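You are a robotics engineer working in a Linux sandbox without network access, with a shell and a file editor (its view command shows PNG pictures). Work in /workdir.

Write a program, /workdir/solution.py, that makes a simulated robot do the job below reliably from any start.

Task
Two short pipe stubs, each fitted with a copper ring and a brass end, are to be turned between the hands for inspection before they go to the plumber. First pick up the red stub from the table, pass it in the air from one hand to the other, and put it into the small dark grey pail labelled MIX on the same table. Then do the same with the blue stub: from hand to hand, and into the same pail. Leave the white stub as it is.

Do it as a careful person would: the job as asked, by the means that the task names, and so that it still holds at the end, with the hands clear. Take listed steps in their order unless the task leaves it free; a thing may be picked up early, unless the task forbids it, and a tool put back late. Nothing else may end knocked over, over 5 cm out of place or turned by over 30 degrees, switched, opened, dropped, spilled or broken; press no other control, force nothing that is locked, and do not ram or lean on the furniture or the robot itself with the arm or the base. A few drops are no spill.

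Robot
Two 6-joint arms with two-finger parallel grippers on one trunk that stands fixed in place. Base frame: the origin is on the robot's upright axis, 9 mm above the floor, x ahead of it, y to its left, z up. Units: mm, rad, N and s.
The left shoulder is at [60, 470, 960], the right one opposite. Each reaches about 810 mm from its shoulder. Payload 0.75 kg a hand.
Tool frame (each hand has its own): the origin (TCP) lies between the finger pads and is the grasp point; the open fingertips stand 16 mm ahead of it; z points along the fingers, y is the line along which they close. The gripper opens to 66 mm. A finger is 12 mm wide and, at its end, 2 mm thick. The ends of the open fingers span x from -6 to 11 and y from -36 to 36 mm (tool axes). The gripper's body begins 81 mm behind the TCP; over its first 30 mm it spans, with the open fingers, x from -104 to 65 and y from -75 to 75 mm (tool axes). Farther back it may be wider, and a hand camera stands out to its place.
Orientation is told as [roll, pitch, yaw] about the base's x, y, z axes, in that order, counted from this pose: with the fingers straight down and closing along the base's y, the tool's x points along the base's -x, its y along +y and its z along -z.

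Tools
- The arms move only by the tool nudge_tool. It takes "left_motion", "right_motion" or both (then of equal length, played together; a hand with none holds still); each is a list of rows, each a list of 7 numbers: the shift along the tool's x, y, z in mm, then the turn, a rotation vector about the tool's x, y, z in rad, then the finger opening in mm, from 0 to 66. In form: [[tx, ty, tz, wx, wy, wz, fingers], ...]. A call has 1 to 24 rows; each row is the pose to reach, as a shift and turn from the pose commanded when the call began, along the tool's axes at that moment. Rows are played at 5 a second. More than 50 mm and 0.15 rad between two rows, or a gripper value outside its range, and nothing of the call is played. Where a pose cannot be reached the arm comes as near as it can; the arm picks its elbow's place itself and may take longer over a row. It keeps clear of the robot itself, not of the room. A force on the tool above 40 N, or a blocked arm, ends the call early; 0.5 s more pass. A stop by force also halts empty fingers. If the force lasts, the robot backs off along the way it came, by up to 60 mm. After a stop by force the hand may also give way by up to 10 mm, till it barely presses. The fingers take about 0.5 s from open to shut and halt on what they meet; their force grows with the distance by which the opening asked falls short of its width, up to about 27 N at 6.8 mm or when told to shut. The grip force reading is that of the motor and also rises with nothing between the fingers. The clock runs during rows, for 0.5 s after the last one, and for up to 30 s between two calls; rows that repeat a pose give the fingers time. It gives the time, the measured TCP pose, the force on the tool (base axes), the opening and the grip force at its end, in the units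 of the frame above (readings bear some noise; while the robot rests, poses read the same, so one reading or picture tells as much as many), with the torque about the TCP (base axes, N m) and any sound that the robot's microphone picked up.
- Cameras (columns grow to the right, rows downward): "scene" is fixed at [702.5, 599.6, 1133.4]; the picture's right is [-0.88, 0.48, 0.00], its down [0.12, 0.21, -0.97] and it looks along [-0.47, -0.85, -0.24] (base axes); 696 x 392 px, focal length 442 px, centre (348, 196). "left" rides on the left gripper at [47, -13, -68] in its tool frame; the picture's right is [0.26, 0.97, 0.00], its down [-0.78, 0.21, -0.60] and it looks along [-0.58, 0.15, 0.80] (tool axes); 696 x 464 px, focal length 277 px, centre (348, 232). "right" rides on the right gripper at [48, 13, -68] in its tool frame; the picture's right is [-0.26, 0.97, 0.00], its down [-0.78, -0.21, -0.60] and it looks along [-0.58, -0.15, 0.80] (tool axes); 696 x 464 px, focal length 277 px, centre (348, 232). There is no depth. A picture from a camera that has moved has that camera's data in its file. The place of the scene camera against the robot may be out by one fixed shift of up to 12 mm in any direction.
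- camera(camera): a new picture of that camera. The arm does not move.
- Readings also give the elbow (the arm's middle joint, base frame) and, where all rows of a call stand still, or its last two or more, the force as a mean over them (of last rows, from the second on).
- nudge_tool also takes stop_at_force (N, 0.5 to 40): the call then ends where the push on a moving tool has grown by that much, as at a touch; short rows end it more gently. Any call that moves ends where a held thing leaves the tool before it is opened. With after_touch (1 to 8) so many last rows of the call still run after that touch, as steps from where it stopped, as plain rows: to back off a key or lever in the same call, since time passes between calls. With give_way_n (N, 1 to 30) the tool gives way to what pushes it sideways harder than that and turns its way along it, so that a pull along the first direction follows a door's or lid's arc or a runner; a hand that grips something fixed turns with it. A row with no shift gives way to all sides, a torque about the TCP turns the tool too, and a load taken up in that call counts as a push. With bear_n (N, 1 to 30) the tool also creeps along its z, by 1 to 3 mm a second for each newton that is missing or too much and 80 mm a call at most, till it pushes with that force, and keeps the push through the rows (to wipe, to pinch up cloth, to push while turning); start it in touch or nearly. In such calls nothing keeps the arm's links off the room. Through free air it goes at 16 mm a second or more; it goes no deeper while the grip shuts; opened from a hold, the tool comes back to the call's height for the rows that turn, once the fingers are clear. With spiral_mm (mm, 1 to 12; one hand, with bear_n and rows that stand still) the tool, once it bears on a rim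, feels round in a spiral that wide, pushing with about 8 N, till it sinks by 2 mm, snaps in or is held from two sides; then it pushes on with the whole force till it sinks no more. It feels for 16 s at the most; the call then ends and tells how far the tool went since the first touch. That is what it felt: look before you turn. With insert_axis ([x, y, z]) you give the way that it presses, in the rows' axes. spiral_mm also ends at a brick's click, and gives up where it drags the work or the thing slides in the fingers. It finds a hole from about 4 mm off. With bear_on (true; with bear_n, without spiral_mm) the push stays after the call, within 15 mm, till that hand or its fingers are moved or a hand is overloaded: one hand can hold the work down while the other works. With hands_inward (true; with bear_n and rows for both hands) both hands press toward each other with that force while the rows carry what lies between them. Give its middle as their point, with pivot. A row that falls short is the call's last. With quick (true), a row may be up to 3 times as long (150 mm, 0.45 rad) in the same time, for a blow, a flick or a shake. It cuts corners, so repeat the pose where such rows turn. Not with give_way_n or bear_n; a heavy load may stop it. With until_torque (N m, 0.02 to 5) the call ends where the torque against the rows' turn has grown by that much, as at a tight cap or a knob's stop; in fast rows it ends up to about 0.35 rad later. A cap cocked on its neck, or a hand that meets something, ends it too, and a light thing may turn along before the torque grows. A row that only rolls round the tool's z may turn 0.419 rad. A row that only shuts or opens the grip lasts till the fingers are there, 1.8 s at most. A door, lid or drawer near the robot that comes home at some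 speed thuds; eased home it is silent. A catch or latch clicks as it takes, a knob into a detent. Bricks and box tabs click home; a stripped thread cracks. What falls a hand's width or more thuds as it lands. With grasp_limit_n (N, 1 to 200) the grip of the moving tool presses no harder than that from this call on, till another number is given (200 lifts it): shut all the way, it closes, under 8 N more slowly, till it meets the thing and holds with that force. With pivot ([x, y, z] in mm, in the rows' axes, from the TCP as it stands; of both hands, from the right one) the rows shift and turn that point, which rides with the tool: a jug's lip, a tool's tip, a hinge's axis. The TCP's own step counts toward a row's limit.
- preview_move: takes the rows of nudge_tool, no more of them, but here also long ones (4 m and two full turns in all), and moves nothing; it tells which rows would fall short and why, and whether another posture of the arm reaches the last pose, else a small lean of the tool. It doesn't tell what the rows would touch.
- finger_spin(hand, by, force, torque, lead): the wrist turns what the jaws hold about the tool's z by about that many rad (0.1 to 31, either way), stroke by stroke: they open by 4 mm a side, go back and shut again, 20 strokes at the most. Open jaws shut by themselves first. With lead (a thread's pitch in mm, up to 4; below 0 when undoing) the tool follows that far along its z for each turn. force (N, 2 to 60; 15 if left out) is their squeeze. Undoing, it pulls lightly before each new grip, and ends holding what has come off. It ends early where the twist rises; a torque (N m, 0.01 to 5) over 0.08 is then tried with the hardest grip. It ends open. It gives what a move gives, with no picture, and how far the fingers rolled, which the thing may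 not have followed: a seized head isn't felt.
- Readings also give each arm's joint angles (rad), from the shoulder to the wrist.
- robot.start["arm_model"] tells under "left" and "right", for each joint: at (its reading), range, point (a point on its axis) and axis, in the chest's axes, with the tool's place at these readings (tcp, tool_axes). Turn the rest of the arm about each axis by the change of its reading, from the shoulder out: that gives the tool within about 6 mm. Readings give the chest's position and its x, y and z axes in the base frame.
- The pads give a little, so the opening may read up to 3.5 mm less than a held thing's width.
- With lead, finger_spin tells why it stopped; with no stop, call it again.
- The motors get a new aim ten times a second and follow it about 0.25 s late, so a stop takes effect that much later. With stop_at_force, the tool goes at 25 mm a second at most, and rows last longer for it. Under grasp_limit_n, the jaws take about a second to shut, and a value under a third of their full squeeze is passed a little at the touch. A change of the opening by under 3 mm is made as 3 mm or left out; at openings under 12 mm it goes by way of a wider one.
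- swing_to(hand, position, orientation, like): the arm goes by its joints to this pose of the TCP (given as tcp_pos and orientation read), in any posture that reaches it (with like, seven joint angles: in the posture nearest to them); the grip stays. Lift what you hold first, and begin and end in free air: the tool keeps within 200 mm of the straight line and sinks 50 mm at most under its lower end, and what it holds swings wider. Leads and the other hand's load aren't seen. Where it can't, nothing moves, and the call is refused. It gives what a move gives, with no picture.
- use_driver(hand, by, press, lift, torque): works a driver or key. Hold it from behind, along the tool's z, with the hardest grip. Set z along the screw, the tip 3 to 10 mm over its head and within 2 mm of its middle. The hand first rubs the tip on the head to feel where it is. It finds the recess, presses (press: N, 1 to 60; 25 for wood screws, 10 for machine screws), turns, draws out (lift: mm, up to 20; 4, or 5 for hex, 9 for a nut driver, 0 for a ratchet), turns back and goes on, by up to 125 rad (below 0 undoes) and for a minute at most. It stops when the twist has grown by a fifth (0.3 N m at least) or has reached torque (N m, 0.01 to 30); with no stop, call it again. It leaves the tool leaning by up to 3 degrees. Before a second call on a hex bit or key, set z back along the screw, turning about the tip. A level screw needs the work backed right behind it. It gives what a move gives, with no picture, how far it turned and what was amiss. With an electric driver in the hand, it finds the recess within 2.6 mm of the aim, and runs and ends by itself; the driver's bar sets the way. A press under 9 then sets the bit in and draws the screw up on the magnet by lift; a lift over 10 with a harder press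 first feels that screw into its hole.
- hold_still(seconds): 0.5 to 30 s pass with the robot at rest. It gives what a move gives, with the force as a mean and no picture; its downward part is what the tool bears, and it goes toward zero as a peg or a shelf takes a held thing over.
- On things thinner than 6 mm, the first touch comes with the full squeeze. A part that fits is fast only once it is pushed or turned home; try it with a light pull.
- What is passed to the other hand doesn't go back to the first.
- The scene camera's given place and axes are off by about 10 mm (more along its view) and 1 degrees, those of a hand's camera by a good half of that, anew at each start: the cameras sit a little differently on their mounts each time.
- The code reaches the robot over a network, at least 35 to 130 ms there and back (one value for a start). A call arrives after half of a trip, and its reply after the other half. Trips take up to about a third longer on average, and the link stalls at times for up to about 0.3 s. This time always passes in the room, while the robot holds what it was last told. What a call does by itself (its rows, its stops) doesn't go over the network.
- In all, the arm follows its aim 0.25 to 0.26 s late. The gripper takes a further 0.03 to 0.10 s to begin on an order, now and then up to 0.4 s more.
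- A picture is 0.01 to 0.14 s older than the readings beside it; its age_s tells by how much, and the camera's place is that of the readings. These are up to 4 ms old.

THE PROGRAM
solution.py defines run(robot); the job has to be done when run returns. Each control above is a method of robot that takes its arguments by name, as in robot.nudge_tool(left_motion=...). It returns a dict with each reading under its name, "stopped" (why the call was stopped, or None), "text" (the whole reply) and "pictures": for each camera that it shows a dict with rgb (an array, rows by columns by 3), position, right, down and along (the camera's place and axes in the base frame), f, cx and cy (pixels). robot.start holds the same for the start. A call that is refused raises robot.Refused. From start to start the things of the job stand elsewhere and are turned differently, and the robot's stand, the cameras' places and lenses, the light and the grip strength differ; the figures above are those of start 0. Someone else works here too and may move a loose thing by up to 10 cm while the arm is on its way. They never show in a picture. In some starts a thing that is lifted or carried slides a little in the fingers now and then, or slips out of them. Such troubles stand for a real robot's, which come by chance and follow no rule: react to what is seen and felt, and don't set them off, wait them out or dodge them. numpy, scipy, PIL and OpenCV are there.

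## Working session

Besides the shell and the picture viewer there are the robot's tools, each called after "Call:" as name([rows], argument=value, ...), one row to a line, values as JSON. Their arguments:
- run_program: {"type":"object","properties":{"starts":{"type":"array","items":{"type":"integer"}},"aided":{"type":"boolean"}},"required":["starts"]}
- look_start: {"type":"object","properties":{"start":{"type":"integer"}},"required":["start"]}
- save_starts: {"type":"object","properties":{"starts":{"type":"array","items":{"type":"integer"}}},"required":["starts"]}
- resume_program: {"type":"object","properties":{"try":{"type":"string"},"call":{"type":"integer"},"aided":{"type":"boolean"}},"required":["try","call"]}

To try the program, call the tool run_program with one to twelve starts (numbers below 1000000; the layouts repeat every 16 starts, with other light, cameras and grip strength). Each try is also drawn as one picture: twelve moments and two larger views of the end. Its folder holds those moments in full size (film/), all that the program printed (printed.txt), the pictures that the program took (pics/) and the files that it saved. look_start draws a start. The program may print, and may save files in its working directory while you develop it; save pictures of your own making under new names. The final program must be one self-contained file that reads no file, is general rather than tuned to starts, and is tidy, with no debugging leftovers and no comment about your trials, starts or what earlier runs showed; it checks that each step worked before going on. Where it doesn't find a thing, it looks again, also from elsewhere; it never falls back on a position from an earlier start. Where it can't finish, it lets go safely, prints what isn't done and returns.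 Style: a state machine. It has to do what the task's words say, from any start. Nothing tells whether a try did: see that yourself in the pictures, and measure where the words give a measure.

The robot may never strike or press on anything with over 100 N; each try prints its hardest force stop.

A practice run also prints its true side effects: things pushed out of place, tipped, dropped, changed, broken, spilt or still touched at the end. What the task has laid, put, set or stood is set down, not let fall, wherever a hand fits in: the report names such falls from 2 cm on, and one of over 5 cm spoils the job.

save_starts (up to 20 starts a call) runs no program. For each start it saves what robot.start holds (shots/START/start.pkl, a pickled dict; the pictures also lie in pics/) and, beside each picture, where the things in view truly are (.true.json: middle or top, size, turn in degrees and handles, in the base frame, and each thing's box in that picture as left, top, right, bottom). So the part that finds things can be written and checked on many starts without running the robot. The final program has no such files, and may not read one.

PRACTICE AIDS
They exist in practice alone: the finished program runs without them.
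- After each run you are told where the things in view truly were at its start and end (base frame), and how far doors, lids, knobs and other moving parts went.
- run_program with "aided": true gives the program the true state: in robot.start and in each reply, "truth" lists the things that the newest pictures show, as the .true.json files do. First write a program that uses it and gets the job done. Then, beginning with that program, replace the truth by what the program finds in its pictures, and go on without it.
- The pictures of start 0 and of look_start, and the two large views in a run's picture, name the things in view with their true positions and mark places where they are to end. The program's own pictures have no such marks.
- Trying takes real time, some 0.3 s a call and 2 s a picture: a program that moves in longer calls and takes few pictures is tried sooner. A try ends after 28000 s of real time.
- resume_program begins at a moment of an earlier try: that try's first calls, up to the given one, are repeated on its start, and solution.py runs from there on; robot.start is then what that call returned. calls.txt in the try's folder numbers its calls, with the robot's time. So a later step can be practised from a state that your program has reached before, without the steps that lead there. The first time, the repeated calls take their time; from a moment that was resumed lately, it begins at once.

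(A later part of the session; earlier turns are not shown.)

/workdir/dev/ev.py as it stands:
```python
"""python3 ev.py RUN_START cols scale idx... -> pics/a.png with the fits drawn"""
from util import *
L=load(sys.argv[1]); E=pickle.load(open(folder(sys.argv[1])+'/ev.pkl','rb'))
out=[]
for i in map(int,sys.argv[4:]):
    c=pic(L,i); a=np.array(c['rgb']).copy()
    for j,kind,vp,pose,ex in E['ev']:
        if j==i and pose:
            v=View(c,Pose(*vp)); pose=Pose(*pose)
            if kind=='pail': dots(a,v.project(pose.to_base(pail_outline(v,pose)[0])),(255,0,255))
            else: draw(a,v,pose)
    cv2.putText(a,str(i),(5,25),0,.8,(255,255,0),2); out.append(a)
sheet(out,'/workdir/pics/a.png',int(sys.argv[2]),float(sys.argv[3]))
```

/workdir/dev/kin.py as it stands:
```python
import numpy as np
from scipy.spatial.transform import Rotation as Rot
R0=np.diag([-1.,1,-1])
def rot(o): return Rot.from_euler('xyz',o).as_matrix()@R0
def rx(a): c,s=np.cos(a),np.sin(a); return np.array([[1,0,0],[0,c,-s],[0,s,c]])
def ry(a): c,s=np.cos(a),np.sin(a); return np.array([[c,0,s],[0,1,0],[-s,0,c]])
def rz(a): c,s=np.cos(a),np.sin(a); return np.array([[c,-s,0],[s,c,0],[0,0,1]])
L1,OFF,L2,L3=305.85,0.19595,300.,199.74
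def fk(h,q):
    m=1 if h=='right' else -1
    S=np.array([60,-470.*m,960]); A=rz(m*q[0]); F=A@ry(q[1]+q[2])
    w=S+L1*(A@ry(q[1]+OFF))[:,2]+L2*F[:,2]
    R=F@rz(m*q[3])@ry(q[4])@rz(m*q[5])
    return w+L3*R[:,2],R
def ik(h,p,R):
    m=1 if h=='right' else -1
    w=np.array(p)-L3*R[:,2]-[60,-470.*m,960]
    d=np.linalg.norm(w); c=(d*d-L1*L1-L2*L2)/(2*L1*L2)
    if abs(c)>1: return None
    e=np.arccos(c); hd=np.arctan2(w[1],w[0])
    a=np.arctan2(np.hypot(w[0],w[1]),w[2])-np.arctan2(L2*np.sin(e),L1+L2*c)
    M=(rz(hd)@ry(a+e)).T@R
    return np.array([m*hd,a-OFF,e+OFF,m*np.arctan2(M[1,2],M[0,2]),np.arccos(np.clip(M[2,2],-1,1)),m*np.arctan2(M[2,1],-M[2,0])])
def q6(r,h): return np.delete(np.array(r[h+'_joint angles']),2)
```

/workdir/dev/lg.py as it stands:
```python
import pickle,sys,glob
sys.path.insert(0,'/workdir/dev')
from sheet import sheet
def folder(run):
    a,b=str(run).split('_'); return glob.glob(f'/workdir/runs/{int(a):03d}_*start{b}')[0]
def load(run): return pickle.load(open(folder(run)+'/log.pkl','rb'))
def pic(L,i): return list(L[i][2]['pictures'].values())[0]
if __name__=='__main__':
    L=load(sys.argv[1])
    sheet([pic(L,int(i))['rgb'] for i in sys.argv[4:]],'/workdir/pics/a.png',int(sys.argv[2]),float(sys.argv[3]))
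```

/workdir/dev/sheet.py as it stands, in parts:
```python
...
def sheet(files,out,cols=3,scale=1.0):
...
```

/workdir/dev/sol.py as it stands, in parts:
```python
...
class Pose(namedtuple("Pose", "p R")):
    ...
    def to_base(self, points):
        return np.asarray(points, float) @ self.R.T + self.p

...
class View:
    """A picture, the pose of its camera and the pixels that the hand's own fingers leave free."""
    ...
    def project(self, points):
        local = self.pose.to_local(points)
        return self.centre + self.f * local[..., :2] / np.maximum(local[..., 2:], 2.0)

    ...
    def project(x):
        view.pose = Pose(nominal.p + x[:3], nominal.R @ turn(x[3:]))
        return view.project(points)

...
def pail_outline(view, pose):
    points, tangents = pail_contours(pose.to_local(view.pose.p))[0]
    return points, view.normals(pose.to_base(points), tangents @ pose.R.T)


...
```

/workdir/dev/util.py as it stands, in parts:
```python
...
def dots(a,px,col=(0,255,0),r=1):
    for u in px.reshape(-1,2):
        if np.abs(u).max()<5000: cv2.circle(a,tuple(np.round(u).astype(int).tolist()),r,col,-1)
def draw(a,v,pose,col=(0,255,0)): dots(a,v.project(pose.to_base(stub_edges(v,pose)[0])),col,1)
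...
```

```bash
cd /workdir; cat > dev/tr.sh <<'E'
#!/bin/bash
# tr.sh RUN_START from to  (call numbers)
f=$(ls -d /workdir/runs/$(printf %03d ${1%_*})_*start${1#*_})/trace.txt
awk -v a=${2:-0} -v b=${3:-9999} '/^# /{n=$2} n>=a && n<=b' $f | sed -E "s/\.0([],])/\1/g; s/np.float64//g; s/ +/ /g; s/[()']//g; s/ 0\.[0-9]s$//; s/, / /g" | grep -v "None$" | cut -c1-260
E
chmod +x dev/tr.sh; dev/tr.sh 5_0 58 80 | grep -v "^# .* \(left\|right\) [0-9]"; cd dev; python3 ev.py 5_0 3 0.75 29 34 36 40 50 60
```

```text
# 60 cam left [pipe [509 -76 812] 118 90 mixi [487 -67 814] -86 0 pipe [359 59 761] -87 2 pipe [387 -90 761] -87 2]
 find_pail [478.8 -62.8 877.3] m0.70 d0.5
 find_pail [478.8 -62.8 877.3] m0.70 d0.5
# 63 cam right [pipe [509 -76 812] 118 90 mixi [487 -67 814] -86 0 pipe [359 59 761] -87 2 pipe [387 -90 761] -87 2]
 find_pail [477.6 -66.9 879.8] m1.00 d0.5
 find_stub_in_pail [502.3 -79.9 766.3] [ 4.4 4.6 99.8]
 find_lying_stub white [379.2 -91.7 760.9] ax [-6.2 99.6 -5.9] m0.89 d2.1
== PICK
 plan_pick [-1.8 0.  -6.6] [-25.9 0.  -96.6]  46
# 66 cam left [pipe [509 -76 812] 118 90 mixi [487 -67 814] -86 0 pipe [359 59 761] -87 2 pipe [387 -90 761] -87 2]
 find_lying_stub blue [350.3 61.5 761.3] ax [-5.2 99.8 -2.1] m0.91 d0.5
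 slide_to [351.9 31.2 804.3] err [-1.  -0.2 -0.6] [ 0.1 -0.3 0.3]
# 68 cam left [pipe [509 -76 812] 118 90 mixi [487 -67 814] -86 0 pipe [418 68 762] -87 1 pipe [387 -90 761] -87 2]
!! PICK: the blue stub is no longer where it was
== RECOVER
 slide_to [349.8 51.  870.7] err [-0.8 0.8 -3.7] [ 0.  0.  -0.2]
== LOCATE
# 72 cam left [pipe [509 -76 812] 118 90 mixi [487 -67 814] -86 0 pipe [418 68 762] -87 1 pipe [387 -90 761] -87 2]
 find_lying_stub blue [410.4 68.7 759.6] ax [-4.6 99.9 -0.5] m0.81 d1.5
== PICK
 plan_pick [-3.2 0.  -5.5] [-50.  0.  -86.6]  46
# 74 cam left [pipe [509 -76 812] 118 90 mixi [487 -67 814] -86 0 pipe [418 68 762] -87 1 pipe [387 -90 761] -87 2]
 find_lying_stub blue [410.3 69.3 763.3] ax [-4.8 99.9 -1.2] m0.92 d0.4
 find_lying_stub white [ 377.7 -100.4 758.4] ax [-6. 99.6 -6.2] m0.79 d4.1
 slide_to [411.3 49.6 801. ] err [-0.8 -0.8 -0.9] [-0.4 0.3 0.2]
# 76 cam left [pipe [509 -76 812] 118 90 mixi [487 -67 814] -86 0 pipe [418 68 762] -87 1 pipe [387 -90 761] -87 2]
 find_lying_stub blue [409.7 69.6 762.3] ax [-4.7 99.9 -0.6] m0.94 d0.2
 find_lying_stub white [ 374.9 -104.1 754.6] ax [-7.9 99.3 -9.3] m0.76 d3.2
 slide_to [411.5 31.5 770. ] err [ 0.6 -0.9 0.3] [-0. -0. -0.]
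# 78 cam left [pipe [509 -76 812] 118 90 mixi [487 -67 814] -86 0 pipe [418 68 762] -87 1 pipe [387 -90 761] -87 2]
 find_lying_stub blue [410. 69.8 763.1] ax [-4.3 99.9 1.5] m0.93 d0.3
 find_lying_stub white [ 374. -103.9 756.1] ax [-8. 99.3 -8.5] m0.77 d2.8
 find_held_stub [410. 69.8 763.2] ax [-4.1 99.9 2.1] m0.94 d0.3 pad [-0.4 0. -0.7] -> [-0.6 0. -0.3] pitch 30 -> 33
 slide_to [412.  41.9 822.4] err [-1.9 3.  -6.2] [-0.3 -0.8 -0.1]
```

View /workdir/pics/a.png

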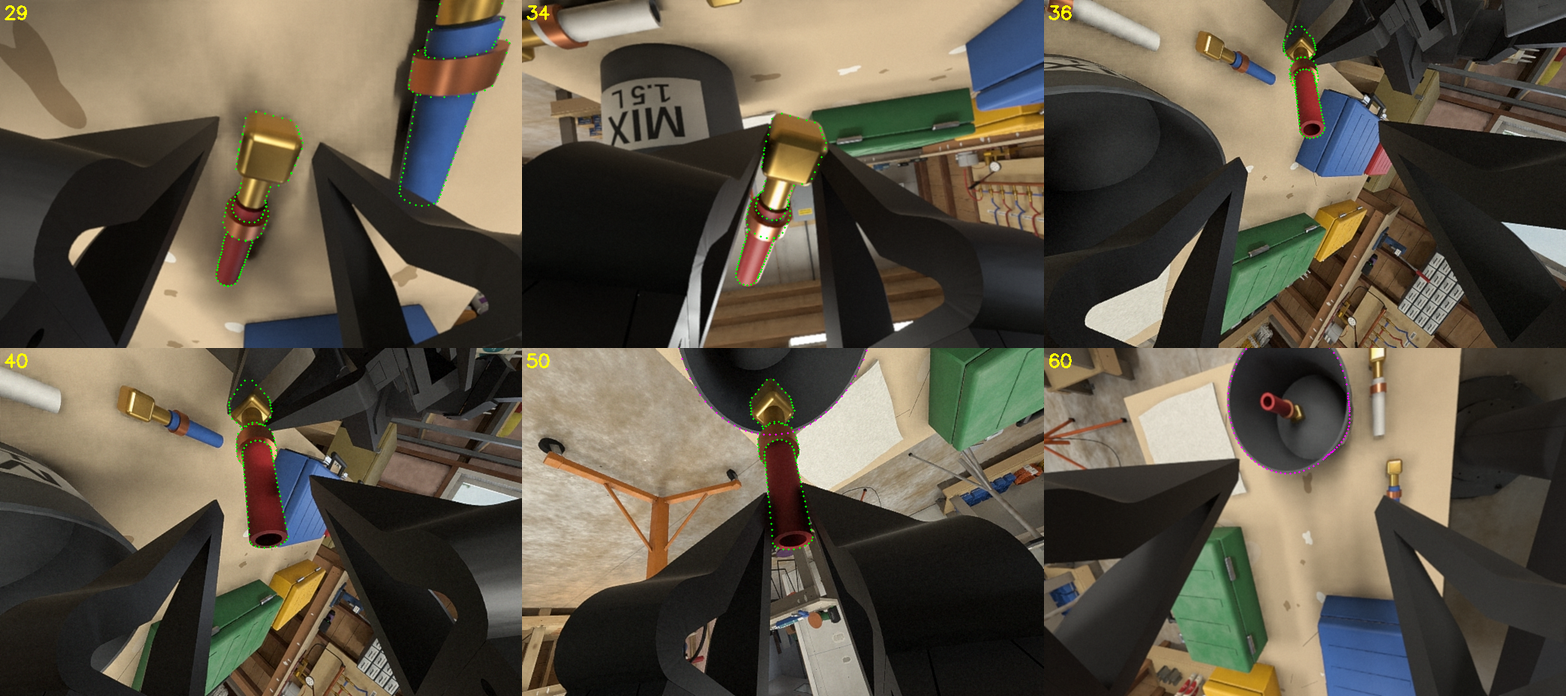

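Call:
run_program(starts=[1,2,3,4,5,6,7,8,9], aided=true)

```text
start 1: the program ran to its end; ended at 127 s after 77 calls; force stops 1, the hardest at 40 N; side effects: none; picture: runs/006_start1/film.png
truly, at the start (base frame, mm): pipe stub with ring middle [419.0, 129.0, 770.0], turned -92.0 degrees; mixing pail middle [502.0, -38.0, 822.0], turned -113.0 degrees; pipe stub with ring middle [382.0, 87.0, 770.0], turned -92.0 degrees; pipe stub with ring middle [373.0, -70.0, 770.0], turned -92.0 degrees; socket case right catch middle [321.0, 340.0, 816.0], turned to 0.0 degrees (shut 0.0, open 80.0); socket case lid middle [415.0, 415.0, 832.0], turned to -0.0 degrees (shut 0.0, open 100.0); socket case middle [416.0, 415.0, 790.0], turned -92.0 degrees; socket case left catch middle [325.0, 496.0, 816.0], turned to 0.0 degrees (shut 0.0, open 80.0)
truly, at the end (base frame, mm): pipe stub with ring middle [419.0, 129.0, 770.0], turned -92.0 degrees; mixing pail middle [466.0, 15.0, 822.0], turned -124.0 degrees; pipe stub with ring middle [382.0, 87.0, 770.0], turned -92.0 degrees; socket case right catch middle [321.0, 340.0, 816.0], turned to 0.0 degrees (shut 0.0, open 80.0); socket case lid middle [415.0, 415.0, 832.0], turned to -0.0 degrees (shut 0.0, open 100.0); socket case middle [416.0, 415.0, 790.0], turned -92.0 degrees; pipe stub with ring middle [373.0, -70.0, 770.0], turned -92.0 degrees
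truly, parts that move: socket case right catch turns from 0 (shut) to 80 (open) degrees: 0 at the start, 0 to 0 on the way, 0 at the end; socket case lid turns from 0 (shut) to 100 (open) degrees: -0 at the start, -0 to -0 on the way, -0 at the end; socket case left catch turns from 0 (shut) to 80 (open) degrees: 0 at the start, 0 to 0 on the way, 0 at the end; bit case right catch turns from 0 (shut) to 80 (open) degrees: 0 at the start, 0 to 0 on the way, 0 at the end; marking case lid turns from 0 (shut) to 100 (open) degrees: -0 at the start, -0 to -0 on the way, -0 at the end
PICK: the left hand didn't get through: stopped in row 4 (left hand): the force on the tool passed its limit at 40 N (the readings are from after the stop); the commanded pose is now the measured one
RECOVER: the left hand didn't get through: it is held up
PICK: the red stub is no longer where it was
PICK: the red stub is no longer where it was
PICK: the red stub is no longer where it was
PICK: the red stub is no longer where it was
RECOVER: the left hand didn't get through: it is held up
PICK: the red stub is no longer where it was
Not done: the red stub hasn't been passed on and put into the pail.
Not done: the blue stub hasn't been passed on and put into the pail.

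start 2: the program ran to its end; ended at 206 s after 104 calls; force stops 0; side effects: none; picture: runs/006_start2/film.png
truly, at the start (base frame, mm): pipe stub with ring middle [416.0, 92.0, 772.0], turned -84.0 degrees; mixing pail middle [496.0, -71.0, 824.0], turned 179.0 degrees; pipe stub with ring middle [361.0, 36.0, 772.0], turned -84.0 degrees; socket case right catch middle [293.0, 289.0, 818.0], turned to 0.0 degrees (shut 0.0, open 80.0); pipe stub with ring middle [396.0, -111.0, 772.0], turned -84.0 degrees; large wrench socket middle [361.0, 289.0, 780.0], turned -87.0 degrees; socket case lid middle [376.0, 376.0, 834.0], turned to -0.0 degrees (shut 0.0, open 100.0); socket case middle [378.0, 376.0, 791.0], turned -84.0 degrees; socket case left catch middle [277.0, 444.0, 818.0], turned to 0.0 degrees (shut 0.0, open 80.0)
truly, at the end (base frame, mm): pipe stub with ring middle [516.0, -72.0, 822.0], turned -161.0 degrees; mixing pail middle [496.0, -71.0, 824.0], turned 179.0 degrees; pipe stub with ring middle [486.0, -53.0, 822.0], turned -161.0 degrees; socket case lid middle [376.0, 376.0, 834.0], turned to -0.0 degrees (shut 0.0, open 100.0); socket case right catch middle [293.0, 289.0, 818.0], turned to 0.0 degrees (shut 0.0, open 80.0); socket case middle [378.0, 376.0, 791.0], turned -84.0 degrees; pipe stub with ring middle [396.0, -111.0, 772.0], turned -84.0 degrees; marking case lid middle [730.0, 280.0, 844.0], turned to -0.0 degrees (shut 0.0, open 100.0)
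truly, parts that move: socket case right catch turns from 0 (shut) to 80 (open) degrees: 0 at the start, 0 to 0 on the way, 0 at the end; socket case lid turns from 0 (shut) to 100 (open) degrees: -0 at the start, -0 to -0 on the way, -0 at the end; socket case left catch turns from 0 (shut) to 80 (open) degrees: 0 at the start, 0 to 0 on the way, 0 at the end; bit case right catch turns from 0 (shut) to 80 (open) degrees: 0 at the start, 0 to 0 on the way, 0 at the end; marking case lid turns from 0 (shut) to 100 (open) degrees: -0 at the start, -0 to -0 on the way, -0 at the end; bit case lid turns from 0 (shut) to 100 (open) degrees: -0 at the start, -0 to -0 on the way, -0 at the end; marking case left catch turns from 0 (shut) to 80 (open) degrees: 0 at the start, 0 to 0 on the way, 0 at the end
SET_DOWN: the right hand didn't get through: it is held up

start 3: the program ran to its end; ended at 195 s after 100 calls; force stops 0; side effects: none; picture: runs/006_start3/film.png
truly, at the start (base frame, mm): pipe stub with ring middle [419.0, 63.0, 776.0], turned 113.0 degrees; mixing pail middle [506.0, -86.0, 829.0], turned 17.0 degrees; pipe stub with ring middle [364.0, 45.0, 776.0], turned -84.0 degrees; socket case right catch middle [296.0, 298.0, 823.0], turned to 0.0 degrees (shut 0.0, open 80.0); pipe stub with ring middle [398.0, -103.0, 776.0], turned -84.0 degrees; socket case lid middle [379.0, 384.0, 839.0], turned to -0.0 degrees (shut 0.0, open 100.0); socket case middle [381.0, 384.0, 796.0], turned -84.0 degrees; socket case left catch middle [281.0, 453.0, 823.0], turned to 0.0 degrees (shut 0.0, open 80.0)
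truly, at the end (base frame, mm): pipe stub with ring middle [528.0, -86.0, 827.0], turned -63.0 degrees; mixing pail middle [506.0, -86.0, 829.0], turned 17.0 degrees; pipe stub with ring middle [509.0, -66.0, 827.0], turned -75.0 degrees; socket case lid middle [379.0, 384.0, 839.0], turned to -0.0 degrees (shut 0.0, open 100.0); socket case right catch middle [296.0, 298.0, 823.0], turned to 0.0 degrees (shut 0.0, open 80.0); socket case left catch middle [281.0, 453.0, 823.0], turned to 0.0 degrees (shut 0.0, open 80.0); socket case middle [381.0, 384.0, 796.0], turned -84.0 degrees; pipe stub with ring middle [398.0, -103.0, 776.0], turned -84.0 degrees
truly, parts that move: socket case right catch turns from 0 (shut) to 80 (open) degrees: 0 at the start, 0 to 0 on the way, 0 at the end; socket case lid turns from 0 (shut) to 100 (open) degrees: -0 at the start, -0 to -0 on the way, -0 at the end; socket case left catch turns from 0 (shut) to 80 (open) degrees: 0 at the start, 0 to 0 on the way, 0 at the end; marking case lid turns from 0 (shut) to 100 (open) degrees: -0 at the start, -0 to -0 on the way, -0 at the end; bit case right catch turns from 0 (shut) to 80 (open) degrees: 0 at the start, 0 to 0 on the way, 0 at the end; marking case left catch turns from 0 (shut) to 80 (open) degrees: 0 at the start, 0 to 0 on the way, 0 at the end; bit case lid turns from 0 (shut) to 100 (open) degrees: -0 at the start, -0 to -0 on the way, -0 at the end
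PICK: the blue stub is no longer where it was

start 4: the program ran to its end; ended at 208 s after 111 calls; force stops 0; side effects: none; picture: runs/006_start4/film.png
truly, at the start (base frame, mm): pipe stub with ring middle [390.0, 73.0, 766.0], turned 118.0 degrees; mixing pail middle [514.0, -14.0, 819.0], turned -85.0 degrees; pipe stub with ring middle [298.0, 64.0, 766.0], turned -50.0 degrees; socket case right catch middle [248.0, 335.0, 812.0], turned to 0.0 degrees (shut 0.0, open 80.0); pipe stub with ring middle [349.0, -66.0, 766.0], turned -85.0 degrees; socket case lid middle [332.0, 421.0, 829.0], turned to -0.0 degrees (shut 0.0, open 100.0); socket case middle [334.0, 421.0, 786.0], turned -85.0 degrees; socket case left catch middle [234.0, 490.0, 812.0], turned to 0.0 degrees (shut 0.0, open 80.0)
truly, at the end (base frame, mm): pipe stub with ring middle [564.0, 51.0, 816.0], turned -91.0 degrees; mixing pail middle [537.0, 10.0, 819.0], turned -82.0 degrees; pipe stub with ring middle [519.0, 0.0, 809.0], turned 40.0 degrees; socket case lid middle [332.0, 421.0, 829.0], turned to -0.0 degrees (shut 0.0, open 100.0); socket case right catch middle [248.0, 335.0, 812.0], turned to 0.0 degrees (shut 0.0, open 80.0); socket case middle [334.0, 421.0, 786.0], turned -85.0 degrees; socket case left catch middle [234.0, 490.0, 812.0], turned to 0.0 degrees (shut 0.0, open 80.0); pipe stub with ring middle [349.0, -66.0, 766.0], turned -85.0 degrees; marking case lid middle [686.0, 323.0, 839.0], turned to -0.0 degrees (shut 0.0, open 100.0); bit case right catch middle [218.0, 664.0, 812.0], turned to 0.0 degrees (shut 0.0, open 80.0); marking case middle [684.0, 323.0, 791.0], turned 95.0 degrees
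truly, parts that move: socket case right catch turns from 0 (shut) to 80 (open) degrees: 0 at the start, 0 to 0 on the way, 0 at the end; socket case lid turns from 0 (shut) to 100 (open) degrees: -0 at the start, -0 to -0 on the way, -0 at the end; socket case left catch turns from 0 (shut) to 80 (open) degrees: 0 at the start, 0 to 0 on the way, 0 at the end; marking case lid turns from 0 (shut) to 100 (open) degrees: -0 at the start, -0 to -0 on the way, -0 at the end; bit case right catch turns from 0 (shut) to 80 (open) degrees: 0 at the start, 0 to 0 on the way, 0 at the end; marking case left catch turns from 0 (shut) to 80 (open) degrees: 0 at the start, 0 to 0 on the way, 0 at the end; marking case right catch turns from 0 (shut) to 80 (open) degrees: 0 at the start, 0 to 0 on the way, 0 at the end
PICK: the left hand didn't get through: stopped in row 6 (left hand): the held thing left the tool; the commanded pose is now the measured one

start 5: the program ran to its end; ended at 190 s after 98 calls; force stops 0; side effects: none; picture: runs/006_start5/film.png
truly, at the start (base frame, mm): pipe stub with ring middle [413.0, 85.0, 770.0], turned -177.0 degrees; mixing pail middle [457.0, -75.0, 823.0], turned 80.0 degrees; pipe stub with ring middle [298.0, 40.0, 770.0], turned 51.0 degrees; pipe stub with ring middle [345.0, -79.0, 770.0], turned -87.0 degrees; socket case right catch middle [257.0, 325.0, 817.0], turned to 0.0 degrees (shut 0.0, open 80.0); socket case lid middle [344.0, 408.0, 833.0], turned to -0.0 degrees (shut 0.0, open 100.0); socket case middle [346.0, 408.0, 790.0], turned -87.0 degrees; socket case left catch middle [248.0, 480.0, 817.0], turned to 0.0 degrees (shut 0.0, open 80.0)
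truly, at the end (base frame, mm): pipe stub with ring middle [480.0, -87.0, 821.0], turned 96.0 degrees; mixing pail middle [457.0, -75.0, 823.0], turned 80.0 degrees; pipe stub with ring middle [446.0, -54.0, 821.0], turned 96.0 degrees; socket case lid middle [344.0, 408.0, 833.0], turned to -0.0 degrees (shut 0.0, open 100.0); socket case right catch middle [257.0, 325.0, 817.0], turned to 0.0 degrees (shut 0.0, open 80.0); socket case middle [346.0, 408.0, 790.0], turned -87.0 degrees; pipe stub with ring middle [345.0, -79.0, 770.0], turned -87.0 degrees; marking case lid middle [694.0, 299.0, 843.0], turned to -0.0 degrees (shut 0.0, open 100.0); marking case middle [693.0, 299.0, 795.0], turned 93.0 degrees
truly, parts that move: socket case right catch turns from 0 (shut) to 80 (open) degrees: 0 at the start, 0 to 0 on the way, 0 at the end; socket case lid turns from 0 (shut) to 100 (open) degrees: -0 at the start, -0 to -0 on the way, -0 at the end; socket case left catch turns from 0 (shut) to 80 (open) degrees: 0 at the start, 0 to 0 on the way, 0 at the end; marking case lid turns from 0 (shut) to 100 (open) degrees: -0 at the start, -0 to -0 on the way, -0 at the end; bit case right catch turns from 0 (shut) to 80 (open) degrees: 0 at the start, 0 to 0 on the way, 0 at the end; marking case left catch turns from 0 (shut) to 80 (open) degrees: 0 at the start, 0 to 0 on the way, 0 at the end

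start 6: the program ran to its end; ended at 198 s after 99 calls; force stops 0; side effects: none; picture: runs/006_start6/film.png
truly, at the start (base frame, mm): pipe stub with ring middle [345.0, 86.0, 768.0], turned -87.0 degrees; mixing pail middle [453.0, -108.0, 820.0], turned 32.0 degrees; pipe stub with ring middle [273.0, 35.0, 768.0], turned -66.0 degrees; pipe stub with ring middle [316.0, -116.0, 768.0], turned -87.0 degrees; socket case right catch middle [231.0, 288.0, 814.0], turned to 0.0 degrees (shut 0.0, open 80.0); socket case lid middle [318.0, 371.0, 830.0], turned to -0.0 degrees (shut 0.0, open 100.0); socket case middle [320.0, 371.0, 788.0], turned -87.0 degrees; socket case left catch middle [223.0, 444.0, 814.0], turned to 0.0 degrees (shut 0.0, open 80.0)
truly, at the end (base frame, mm): pipe stub with ring middle [474.0, -121.0, 818.0], turned 27.0 degrees; mixing pail middle [453.0, -108.0, 820.0], turned 32.0 degrees; pipe stub with ring middle [437.0, -90.0, 818.0], turned 27.0 degrees; socket case lid middle [318.0, 371.0, 830.0], turned to -0.0 degrees (shut 0.0, open 100.0); socket case right catch middle [231.0, 288.0, 814.0], turned to 0.0 degrees (shut 0.0, open 80.0); socket case middle [320.0, 371.0, 788.0], turned -87.0 degrees; pipe stub with ring middle [316.0, -116.0, 768.0], turned -87.0 degrees; marking case lid middle [668.0, 259.0, 840.0], turned to -0.0 degrees (shut 0.0, open 100.0); marking case middle [667.0, 259.0, 793.0], turned 93.0 degrees
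truly, parts that move: socket case right catch turns from 0 (shut) to 80 (open) degrees: 0 at the start, 0 to 0 on the way, 0 at the end; socket case lid turns from 0 (shut) to 100 (open) degrees: -0 at the start, -0 to -0 on the way, -0 at the end; socket case left catch turns from 0 (shut) to 80 (open) degrees: 0 at the start, 0 to 0 on the way, 0 at the end; marking case lid turns from 0 (shut) to 100 (open) degrees: -0 at the start, -0 to -0 on the way, -0 at the end; bit case right catch turns from 0 (shut) to 80 (open) degrees: 0 at the start, 0 to 0 on the way, 0 at the end; bit case lid turns from 0 (shut) to 100 (open) degrees: -0 at the start, -0 to -0 on the way, -0 at the end; marking case left catch turns from 0 (shut) to 80 (open) degrees: 0 at the start, 0 to 0 on the way, 0 at the end

start 7: the program ran to its end; ended at 189 s after 100 calls; force stops 0; side effects: none; picture: runs/006_start7/film.png
truly, at the start (base frame, mm): pipe stub with ring middle [416.0, 95.0, 780.0], turned 78.0 degrees; mixing pail middle [550.0, 36.0, 832.0], turned -94.0 degrees; pipe stub with ring middle [350.0, 65.0, 780.0], turned 86.0 degrees; socket case right catch middle [329.0, 337.0, 826.0], turned to 0.0 degrees (shut 0.0, open 80.0); large wrench socket middle [366.0, 329.0, 789.0], turned -95.0 degrees; socket case lid middle [420.0, 415.0, 842.0], turned to -0.0 degrees (shut 0.0, open 100.0); pipe stub with ring middle [390.0, -71.0, 780.0], turned -90.0 degrees; socket case middle [422.0, 415.0, 800.0], turned -90.0 degrees; socket case left catch middle [329.0, 493.0, 826.0], turned to 0.0 degrees (shut 0.0, open 80.0)
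truly, at the end (base frame, mm): pipe stub with ring middle [584.0, 71.0, 830.0], turned -135.0 degrees; mixing pail middle [549.0, 35.0, 832.0], turned -94.0 degrees; pipe stub with ring middle [534.0, 31.0, 816.0], turned 44.0 degrees; socket case right catch middle [329.0, 337.0, 826.0], turned to 0.0 degrees (shut 0.0, open 80.0); socket case lid middle [420.0, 415.0, 842.0], turned to -0.0 degrees (shut 0.0, open 100.0); socket case left catch middle [329.0, 493.0, 826.0], turned to 0.0 degrees (shut 0.0, open 80.0); socket case middle [422.0, 415.0, 800.0], turned -90.0 degrees; pipe stub with ring middle [390.0, -71.0, 780.0], turned -90.0 degrees
truly, parts that move: socket case right catch turns from 0 (shut) to 80 (open) degrees: 0 at the start, 0 to 0 on the way, 0 at the end; socket case lid turns from 0 (shut) to 100 (open) degrees: -0 at the start, -0 to -0 on the way, -0 at the end; socket case left catch turns from 0 (shut) to 80 (open) degrees: 0 at the start, 0 to 0 on the way, 0 at the end; bit case right catch turns from 0 (shut) to 80 (open) degrees: 0 at the start, 0 to 0 on the way, 0 at the end; marking case lid turns from 0 (shut) to 100 (open) degrees: -0 at the start, -0 to -0 on the way, -0 at the end; marking case left catch turns from 0 (shut) to 80 (open) degrees: 0 at the start, 0 to 0 on the way, 0 at the end

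start 8: the program ran to its end; ended at 151 s after 81 calls; force stops 0; side effects: none; picture: runs/006_start8/film.png
truly, at the start (base frame, mm): pipe stub with ring middle [337.0, 135.0, 762.0], turned -89.0 degrees; mixing pail middle [450.0, 57.0, 814.0], turned -87.0 degrees; pipe stub with ring middle [294.0, 64.0, 762.0], turned -95.0 degrees; socket case right catch middle [229.0, 340.0, 808.0], turned to 0.0 degrees (shut 0.0, open 80.0); socket case lid middle [318.0, 421.0, 824.0], turned to -0.0 degrees (shut 0.0, open 100.0); pipe stub with ring middle [302.0, -66.0, 762.0], turned -89.0 degrees; socket case middle [320.0, 421.0, 782.0], turned -89.0 degrees; socket case left catch middle [225.0, 496.0, 808.0], turned to 0.0 degrees (shut 0.0, open 80.0); marking case lid middle [664.0, 299.0, 834.0], turned to -0.0 degrees (shut 0.0, open 100.0); marking case middle [663.0, 299.0, 787.0], turned 91.0 degrees
truly, at the end (base frame, mm): pipe stub with ring middle [464.0, 74.0, 812.0], turned -101.0 degrees; mixing pail middle [450.0, 57.0, 814.0], turned -87.0 degrees; pipe stub with ring middle [294.0, 64.0, 762.0], turned -95.0 degrees; socket case lid middle [318.0, 421.0, 824.0], turned to -0.0 degrees (shut 0.0, open 100.0); socket case right catch middle [229.0, 340.0, 808.0], turned to 0.0 degrees (shut 0.0, open 80.0); socket case middle [320.0, 421.0, 782.0], turned -89.0 degrees; socket case left catch middle [225.0, 496.0, 808.0], turned to 0.0 degrees (shut 0.0, open 80.0); pipe stub with ring middle [302.0, -66.0, 762.0], turned -89.0 degrees; marking case lid middle [664.0, 299.0, 834.0], turned to -0.0 degrees (shut 0.0, open 100.0); marking case middle [663.0, 299.0, 787.0], turned 91.0 degrees; bit case right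 catch middle [220.0, 670.0, 808.0], turned to 0.0 degrees (shut 0.0, open 80.0)
truly, parts that move: socket case right catch turns from 0 (shut) to 80 (open) degrees: 0 at the start, 0 to 0 on the way, 0 at the end; socket case lid turns from 0 (shut) to 100 (open) degrees: -0 at the start, -0 to -0 on the way, -0 at the end; socket case left catch turns from 0 (shut) to 80 (open) degrees: 0 at the start, 0 to 0 on the way, 0 at the end; marking case lid turns from 0 (shut) to 100 (open) degrees: -0 at the start, -0 to -0 on the way, -0 at the end; marking case left catch turns from 0 (shut) to 80 (open) degrees: 0 at the start, 0 to 0 on the way, 0 at the end; bit case right catch turns from 0 (shut) to 80 (open) degrees: 0 at the start, 0 to 0 on the way, 0 at the end
CARRY: the pail isn't under the hand
PICK: the blue stub is no longer where it was
PICK: the blue stub is no longer where it was
RECOVER: the left hand can't reach [288. -18. 928.] in a line
RECOVER: the left hand can't reach [288. -18. 928.] in a line
RECOVER: the left hand can't reach [288. -18. 928.] in a line
RECOVER: the left hand can't reach [288. -18. 928.] in a line
RECOVER: the left hand can't reach [288. -18. 928.] in a line
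RECOVER: the left hand can't reach [288. -18. 928.] in a line
Not done: the blue stub hasn't been passed on and put into the pail.

start 9: the program ran to its end; ended at 215 s after 129 calls; force stops 0; side effects: none; picture: runs/006_start9/film.png
truly, at the start (base frame, mm): pipe stub with ring middle [374.0, 65.0, 773.0], turned -96.0 degrees; mixing pail middle [472.0, 2.0, 826.0], turned -95.0 degrees; pipe stub with ring middle [310.0, 21.0, 773.0], turned -96.0 degrees; socket case right catch middle [293.0, 282.0, 820.0], turned to 0.0 degrees (shut 0.0, open 80.0); pipe stub with ring middle [314.0, -130.0, 773.0], turned -96.0 degrees; socket case lid middle [391.0, 351.0, 836.0], turned to -0.0 degrees (shut 0.0, open 100.0); socket case middle [393.0, 351.0, 793.0], turned -96.0 degrees; socket case left catch middle [308.0, 438.0, 820.0], turned to 0.0 degrees (shut 0.0, open 80.0)
truly, at the end (base frame, mm): pipe stub with ring middle [490.0, 4.0, 824.0], turned -124.0 degrees; mixing pail middle [472.0, 2.0, 826.0], turned -95.0 degrees; pipe stub with ring middle [310.0, 21.0, 773.0], turned -96.0 degrees; socket case lid middle [391.0, 351.0, 836.0], turned to -0.0 degrees (shut 0.0, open 100.0); socket case right catch middle [293.0, 282.0, 820.0], turned to 0.0 degrees (shut 0.0, open 80.0); socket case middle [393.0, 351.0, 793.0], turned -96.0 degrees; pipe stub with ring middle [314.0, -130.0, 773.0], turned -96.0 degrees
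truly, parts that move: socket case right catch turns from 0 (shut) to 80 (open) degrees: 0 at the start, 0 to 0 on the way, 0 at the end; socket case lid turns from 0 (shut) to 100 (open) degrees: -0 at the start, -0 to -0 on the way, -0 at the end; socket case left catch turns from 0 (shut) to 80 (open) degrees: 0 at the start, 0 to 0 on the way, 0 at the end; bit case right catch turns from 0 (shut) to 80 (open) degrees: 0 at the start, 0 to 0 on the way, 0 at the end; bit case lid turns from 0 (shut) to 100 (open) degrees: -0 at the start, -0 to -0 on the way, -0 at the end; marking case lid turns from 0 (shut) to 100 (open) degrees: -0 at the start, -0 to -0 on the way, -0 at the end; marking case left catch turns from 0 (shut) to 80 (open) degrees: 0 at the start, 0 to 0 on the way, 0 at the end; marking case right catch turns from 0 (shut) to 80 (open) degrees: 0 at the start, 0 to 0 on the way, 0 at the end
PICK: the blue stub is no longer where it was
PICK: the blue stub is no longer where it was
PICK: the blue stub is no longer where it was
PICK: the blue stub is no longer where it was
PICK: the blue stub is no longer where it was
PICK: the blue stub is no longer where it was
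PICK: the blue stub is no longer where it was
PICK: the blue stub is no longer where it was
Not done: the blue stub hasn't been passed on and put into the pail.
```

```bash
cd /workdir; dev/tr.sh 6_1 20 42; echo; dev/tr.sh 6_8 46 80 | grep -v "slide_to\|^# .* \(left\|right\) [0-9]"; echo;  dev/tr.sh 6_9 58 68 | grep -v "slide_to\|^# .* \(left\|right\) [0-9]"
```

```text
# 20 cam left [pipe [419 129 770] -92 2 mixi [502 -38 822] -113 0 pipe [382 87 770] -92 2 pipe [373 -70 770] -92 2]
 fit_camera_mount [ 51.  -11.9 -72. ] 1.0
 fit_camera_mount [ 51.  -11.9 -72. ] 0.97
 fit_camera_mount [ 47.9 18.3 -67.8] 1.0
 fit_camera_mount [ 47.9 18.3 -67.7] 0.92
 calibrate 33 762.1 [[-0.7 -0.2 -0.2 2.1 1.6 -0.2] [ 1.  0.1 0.3 -3.4 -0.5 1. ]] {blue: [379.3 83.8 772.1] pail: [497.8 -40.8 762.1] red: [416.7 126.3 772.1] white: [371.9 -73.1 772.1]}
 calibrate 33 762.0 [[-0.8 -0.2 -0.2 2.1 1.6 -0.2] [ 1.  0.1 0.3 -3.4 -0.5 1. ]] {blue: [379.3 83.9 772. ] pail: [497.8 -40.7 762. ] red: [416.7 126.4 772. ] white: [371.8 -72.9 772. ]}
== PICK
 plan_pick [-1.2 0.6 -4.4] [-25.9 13.4 -95.7]  34
# 21 left 24 t 50.7 F [4.2 -2.6 6.6] w 66.1 66.1 
# 22 left 12 t 53.6 F [3.6 -1.2 4.7] w 66.1 66.1 
# 23 cam left [pipe [419 129 770] -92 2 mixi [479 10 822] -113 0 pipe [382 87 770] -92 2 pipe [373 -70 770] -92 2]
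 find_lying_stub red [415.7 128.1 769.4] ax [ 2.9 99.9 -2. ] m0.96 d0.7
 find_lying_stub blue [377.6 85.8 768.1] ax [ 5.8 99.8 1.4] m0.86 d0.5
# 24 left 8 t 56.2 F [5.5 -2.5 5.6] w 34.0 66.1 
 slide_to [421.  98.3 814.1] err [-0.9 -2.1 -0.6] [-0.1 0.2 -0.2]
# 25 cam left [pipe [419 129 770] -92 2 mixi [479 10 822] -113 0 pipe [382 87 770] -92 2 pipe [373 -70 770] -92 2]
 find_lying_stub red [415.6 126.8 770.8] ax [ 2.7 99.9 -2.8] m0.94 d0.5
# 26 left 5 t 58.0 F [-10.5 12.5 14.3] w 33.8 66.1 
# 27 left 4 t 59.4 F [14.7 -6 22.5] w 34.0 66.1 
# 28 left 4 t 60.9 F [-0.7 0.7 3.6] w 34.0 66.1 stopped in row 4 left hand: the force on the tool passed its limit at 40 N the readings are from after the stop; the commanded pose is now the measured one 
!! PICK: the left hand didnt get through: stopped in row 4 left hand: the force on the tool passed its limit at 40 N the readings are from after the stop; the commanded pose is now the measured one
== RECOVER
# 29 left 2 t 61.8 F [-0.7 0 3.7] w 34.0 66.1 
# 30 left 5 t 63.4 F [-1.4 1 -8.8] w 34.0 66.1 
!! RECOVER: the left hand didnt get through: it is held up
== RECOVER
# 31 left 2 t 64.3 F [-2.3 0.9 -8.4] w 34.0 66.1 
# 32 left 5 t 65.9 F [-3.6 2.8 -9.2] w 34.0 66.1 
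 slide_to [429.7 131.2 903.6] err [ 0.1 0.1 -5.7] [-0.5 -0.5 0.1]
== LOCATE
# 33 left 8 t 68.1 F [14 -13 4.7] w 66.1 66.1 
# 34 cam left [pipe [419 129 770] -92 2 mixi [473 15 822] -117 0 pipe [382 87 770] -92 2 pipe [373 -70 770] -92 2]
 find_lying_stub red [414.9 127.4 769.3] ax [ 1.6 100. -0.7] m0.94 d1.7
 find_lying_stub blue [377.3 85. 768.8] ax [ 3.6 99.9 -2.4] m0.86 d1.8
== PICK
 plan_pick [-0.9 0.5 -3.5] [-25.9 13.4 -95.7]  40
# 35 left 9 t 70.8 F [-15.5 13 0.7] w 66.1 66.1 
# 36 cam left [pipe [419 129 770] -92 2 mixi [473 15 822] -117 0 pipe [382 87 770] -92 2 pipe [373 -70 770] -92 2]
 find_lying_stub red [416. 128.1 769.8] ax [ 2.6 100. -1.7] m0.95 d0.6
 find_lying_stub blue [379.6 85.1 772.5] ax [ 2.8 99.9 -4.4] m0.88 d0.9
 find_lying_stub white [532.2 252.2 761.4] ax [-46.6 87.9 -10. ] m0.73 d6.6
# 37 left 8 t 73.3 F [5.2 -3.2 5.4] w 40.0 66.1 
 slide_to [421.6 98.5 815.2] err [1.5 0.8 0.6] [ 0.1 -0.1 0.2]
# 38 cam left [pipe [419 129 770] -92 2 mixi [473 15 822] -117 0 pipe [382 87 770] -92 2 pipe [373 -70 770] -92 2]
 find_lying_stub white [194.4 163.1 771.3] ax [ -8.1 -99.6 -3.8] m0.66 d15.3
!! PICK: the red stub is no longer where it was
== RECOVER
# 39 left 2 t 74.8 F [5.6 -2.8 5.4] w 40.0 66.1 
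# 40 left 5 t 76.4 F [-2.8 1.1 -9.4] w 40.0 66.1 
 slide_to [432.9 119.3 882.2] err [-2.7 2.2 -4.2] [-0.6 -0.3 -0.1]
== LOCATE
# 41 left 8 t 78.6 F [13.2 -13.6 4.7] w 66.1 66.1 
# 42 cam left [pipe [419 129 770] -92 2 mixi [473 15 822] -117 0 pipe [382 87 770] -92 2 pipe [373 -70 770] -92 2]
 find_lying_stub red [415.1 127.6 767.5] ax [ 1.9 100. 1.2] m0.93 d1.6
 find_lying_stub blue [377.4 84.9 768.3] ax [ 3.6 99.9 -2.3] m0.86 d1.8
== PICK
 plan_pick [-0.9 0.5 -3.5] [-25.9 13.4 -95.7]  40

# 47 cam right [pipe [325 -17 858] 119 64 mixi [450 57 814] -87 0 pipe [294 64 762] -95 2 pipe [302 -66 762] -89 2]
 find_held_stub [328.5 -16.7 861.2] ax [ 30.6 -49.8 81.1] m0.96 d0.5 pad [83.4 -0. -0.6] -> [81.5 0.9 1.6] pitch 68 -> 71
 plan_placing 4.6 [14.2 19.3 4.4] [ -8.3 -11.2 99. ] [93.  94.  80.2 1.6 92.9 -1.1]
# 49 cam right [pipe [447 58 965] 56 70 mixi [450 57 814] -87 0 pipe [294 64 762] -95 2 pipe [302 -66 762] -89 2]
 find_held_stub [449.7 57.2 965. ] ax [-21.6 -29.7 93. ] m0.94 d0.5 pad [81.5 0.9 1.6] -> [83.9 0.6 -1.3] pitch 71 -> 68
 find_pail [450.1 52.6 882.4] m0.61 d3.3
 find_pail [450.1 52.6 882.4] m0.61 d3.3
!! CARRY: the pail isnt under the hand
== RECOVER
== CARRY
# 50 cam right [pipe [447 58 965] 56 70 mixi [450 57 814] -87 0 pipe [294 64 762] -95 2 pipe [302 -66 762] -89 2]
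 find_held_stub [449.2 56.6 965.6] ax [-21.8 -30. 92.9] m0.95 d0.4 pad [83.9 0.6 -1.3] -> [83.1 0.7 -0.7] pitch 68 -> 69
 plan_placing 4.8 [14.2 19.3 4.4] [ -8.3 -11.2 99. ] [93.2 88.8 91.2 1.3 82.8 -1. ]
# 52 cam right [pipe [440 47 965] 55 77 mixi [450 57 814] -87 0 pipe [294 64 762] -95 2 pipe [302 -66 762] -89 2]
 find_held_stub [441.3 46.9 966.7] ax [-15.9 -21.4 96.4] m0.96 d0.4 pad [83.1 0.7 -0.7] -> [83.3 0.7 -1. ] pitch 69 -> 68
 find_pail [452.2 55.4 880.7] m0.78 d2.1
== SET_DOWN
== CONFIRM
# 60 cam left [pipe [464 74 812] -101 90 mixi [450 57 814] -87 0 pipe [294 64 762] -95 2 pipe [302 -66 762] -89 2]
 find_pail [448.3 56.8 879.6] m0.93 d0.6
 find_stub_in_pail [466.2 74.9 768.3] [ -1.8 1.1 100. ]
 find_lying_stub blue [292.3 66.4 759.8] ax [ 9.8 99.5 -0.1] m0.85 d1.8
 find_lying_stub white [299.4 -64.3 758.2] ax [-5.3 99.6 -6.6] m0.81 d5.9
== PICK
 plan_pick [ 0.  0.  -7.8] [ 0. 0. -100.]  46
# 62 cam left [pipe [464 74 812] -101 90 mixi [450 57 814] -87 0 pipe [294 64 762] -95 2 pipe [302 -66 762] -89 2]
 find_pail [445.1 51.9 879. ] m0.68 d3.4
 find_pail [445.1 51.9 879. ] m0.68 d3.4
 find_lying_stub blue [294.7 64.6 761.9] ax [ 9.3 99.5 -3. ] m0.87 d0.8
 find_lying_stub white [301.5 -66. 764.8] ax [-2.7 99.9 -2.9] m0.81 d2.5
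# 64 cam left [pipe [464 74 812] -101 90 mixi [450 57 814] -87 0 pipe [294 64 762] -95 2 pipe [302 -66 762] -89 2]
 find_lying_stub blue [294.9 64.2 761.6] ax [ 9.2 99.6 -1.4] m0.64 d0.5
 find_lying_stub white [301.6 -66.9 765.9] ax [-2.5 99.9 -3. ] m0.83 d1.8
# 68 cam left [pipe [464 74 812] -101 90 mixi [450 57 814] -87 0 pipe [294 64 762] -95 2 pipe [302 -66 762] -89 2]
 find_lying_stub white [301.7 -66.8 765.5] ax [-2.1 99.9 -3.1] m0.83 d1.6
!! PICK: the blue stub is no longer where it was
== RECOVER
== LOCATE
# 72 cam left [pipe [464 74 812] -101 90 mixi [450 57 814] -87 0 pipe [294 64 762] -95 2 pipe [302 -66 762] -89 2]
 find_pail [444.5 56. 877.6] m0.87 d0.8
 find_lying_stub blue [292.5 64.4 762.9] ax [ 8.8 99.5 -4.1] m0.83 d1.8
== PICK
 plan_pick [ 1.8 0.  -6.8] [ 25.9 0.  -96.6]  46
# 74 cam left [pipe [464 74 812] -101 90 mixi [450 57 814] -87 0 pipe [294 64 762] -95 2 pipe [302 -66 762] -89 2]
 find_pail [444. 51.5 880.9] m0.77 d3.6
 find_lying_stub white [301.8 -66.4 764.7] ax [-2.5 99.9 -3. ] m0.83 d2.3
!! PICK: the blue stub is no longer where it was
== RECOVER
!! RECOVER: the left hand cant reach [288. -18. 928.] in a line
== RECOVER
!! RECOVER: the left hand cant reach [288. -18. 928.] in a line
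== RECOVER
!! RECOVER: the left hand cant reach [288. -18. 928.] in a line
== RECOVER
!! RECOVER: the left hand cant reach [288. -18. 928.] in a line
== RECOVER
!! RECOVER: the left hand cant reach [288. -18. 928.] in a line
== RECOVER
!! RECOVER: the left hand cant reach [288. -18. 928.] in a line
== GIVE_UP
== FINISH

# 59 cam left [pipe [490 4 824] -124 90 mixi [472 2 826] -95 0 pipe [310 21 773] -96 2 pipe [314 -130 773] -96 2]
 find_held_stub [306.6 18.1 773.7] ax [10.2 99.4 -2.6] m0.61 d0.5 pad [ 0. 0. -2.3] -> [ 0. 0.3 -1.1] pitch -0 -> 0
# 61 cam left [pipe [490 4 824] -124 90 mixi [472 2 826] -95 0 pipe [310 21 773] -96 2 pipe [314 -130 773] -96 2]
!! PICK: the blue stub is no longer where it was
== RECOVER
== LOCATE
# 65 cam left [pipe [490 4 824] -124 90 mixi [472 2 826] -95 0 pipe [310 21 773] -96 2]
 find_pail [464. -2.3 892.2] m0.85 d0.9
 find_lying_stub blue [305.6 16.5 774.5] ax [10.3 99.4 -3.5] m0.82 d1.7
== PICK
 plan_pick [ 0.  0.  -7.8] [ 0. 0. -100.]  46
# 67 cam left [pipe [490 4 824] -124 90 mixi [472 2 826] -95 0 pipe [310 21 773] -96 2 pipe [314 -130 773] -96 2]
 find_lying_stub blue [306.8 18.1 773.9] ax [10.3 99.4 -3.5] m0.86 d0.8
```

```bash
cd /workdir/dev; cat > ev.py <<'E'
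"""python3 ev.py cols scale RUN_START:idx,idx ... -> pics/a.png with the fits drawn"""
from util import *
out=[]
for arg in sys.argv[3:]:
  run,idx=arg.split(':')
  L=load(run); E=pickle.load(open(folder(run)+'/ev.pkl','rb'))
  for i in map(int,idx.split(',')):
    c=pic(L,i); a=np.array(c['rgb']).copy()
    for j,kind,vp,pose,ex in E['ev']:
        if j==i and pose:
            v=View(c,Pose(*vp)); pose=Pose(*pose)
            if kind=='pail': dots(a,v.project(pose.to_base(pail_outline(v,pose)[0])),(255,0,255))
            else: draw(a,v,pose)
    cv2.putText(a,f'{run}:{i}',(5,25),0,.8,(255,255,0),2); out.append(a)
sheet(out,'/workdir/pics/a.png',int(sys.argv[1]),float(sys.argv[2]))
E
python3 ev.py 3 0.7 6_1:23,34,38 6_8:49,68,74 6_9:61,59 6_1:25; for s in 2 3 4 7; do grep -n "cam" ../runs/006_start$s/trace.txt | sed -E "s/\.0([],)])/\1/g" | grep -o "^[0-9]*:# [0-9]*\|'mixi', [^)]*" | paste - - | awk '{k=$4$5$6; if(k!=p) print; p=k}' | head -5; grep "stopped\|thud" ../runs/006_start$s/trace.txt | cut -c1-300; done
```

```text
2:# 1	'mixi', [496, -71, 824], 179, 0
2:# 1	'mixi', [506, -86, 829], 17, 0
2:# 1	'mixi', [514, -14, 819], -85, 0
245:# 110	'mixi', [537, 10, 819], -82, 0
# 28 left 7 t 56.4 F [5.9, -6.8, 0.4] w 0.0 65.9 stopped in row 6 (left hand): the held thing left the tool; the commanded pose is now the measured one  
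!! PICK: the left hand didn't get through: stopped in row 6 (left hand): the held thing left the tool; the commanded pose is now the measured one
2:# 1	'mixi', [550, 36, 832], -94, 0
196:# 99	'mixi', [549, 35, 832], -94, 0
```

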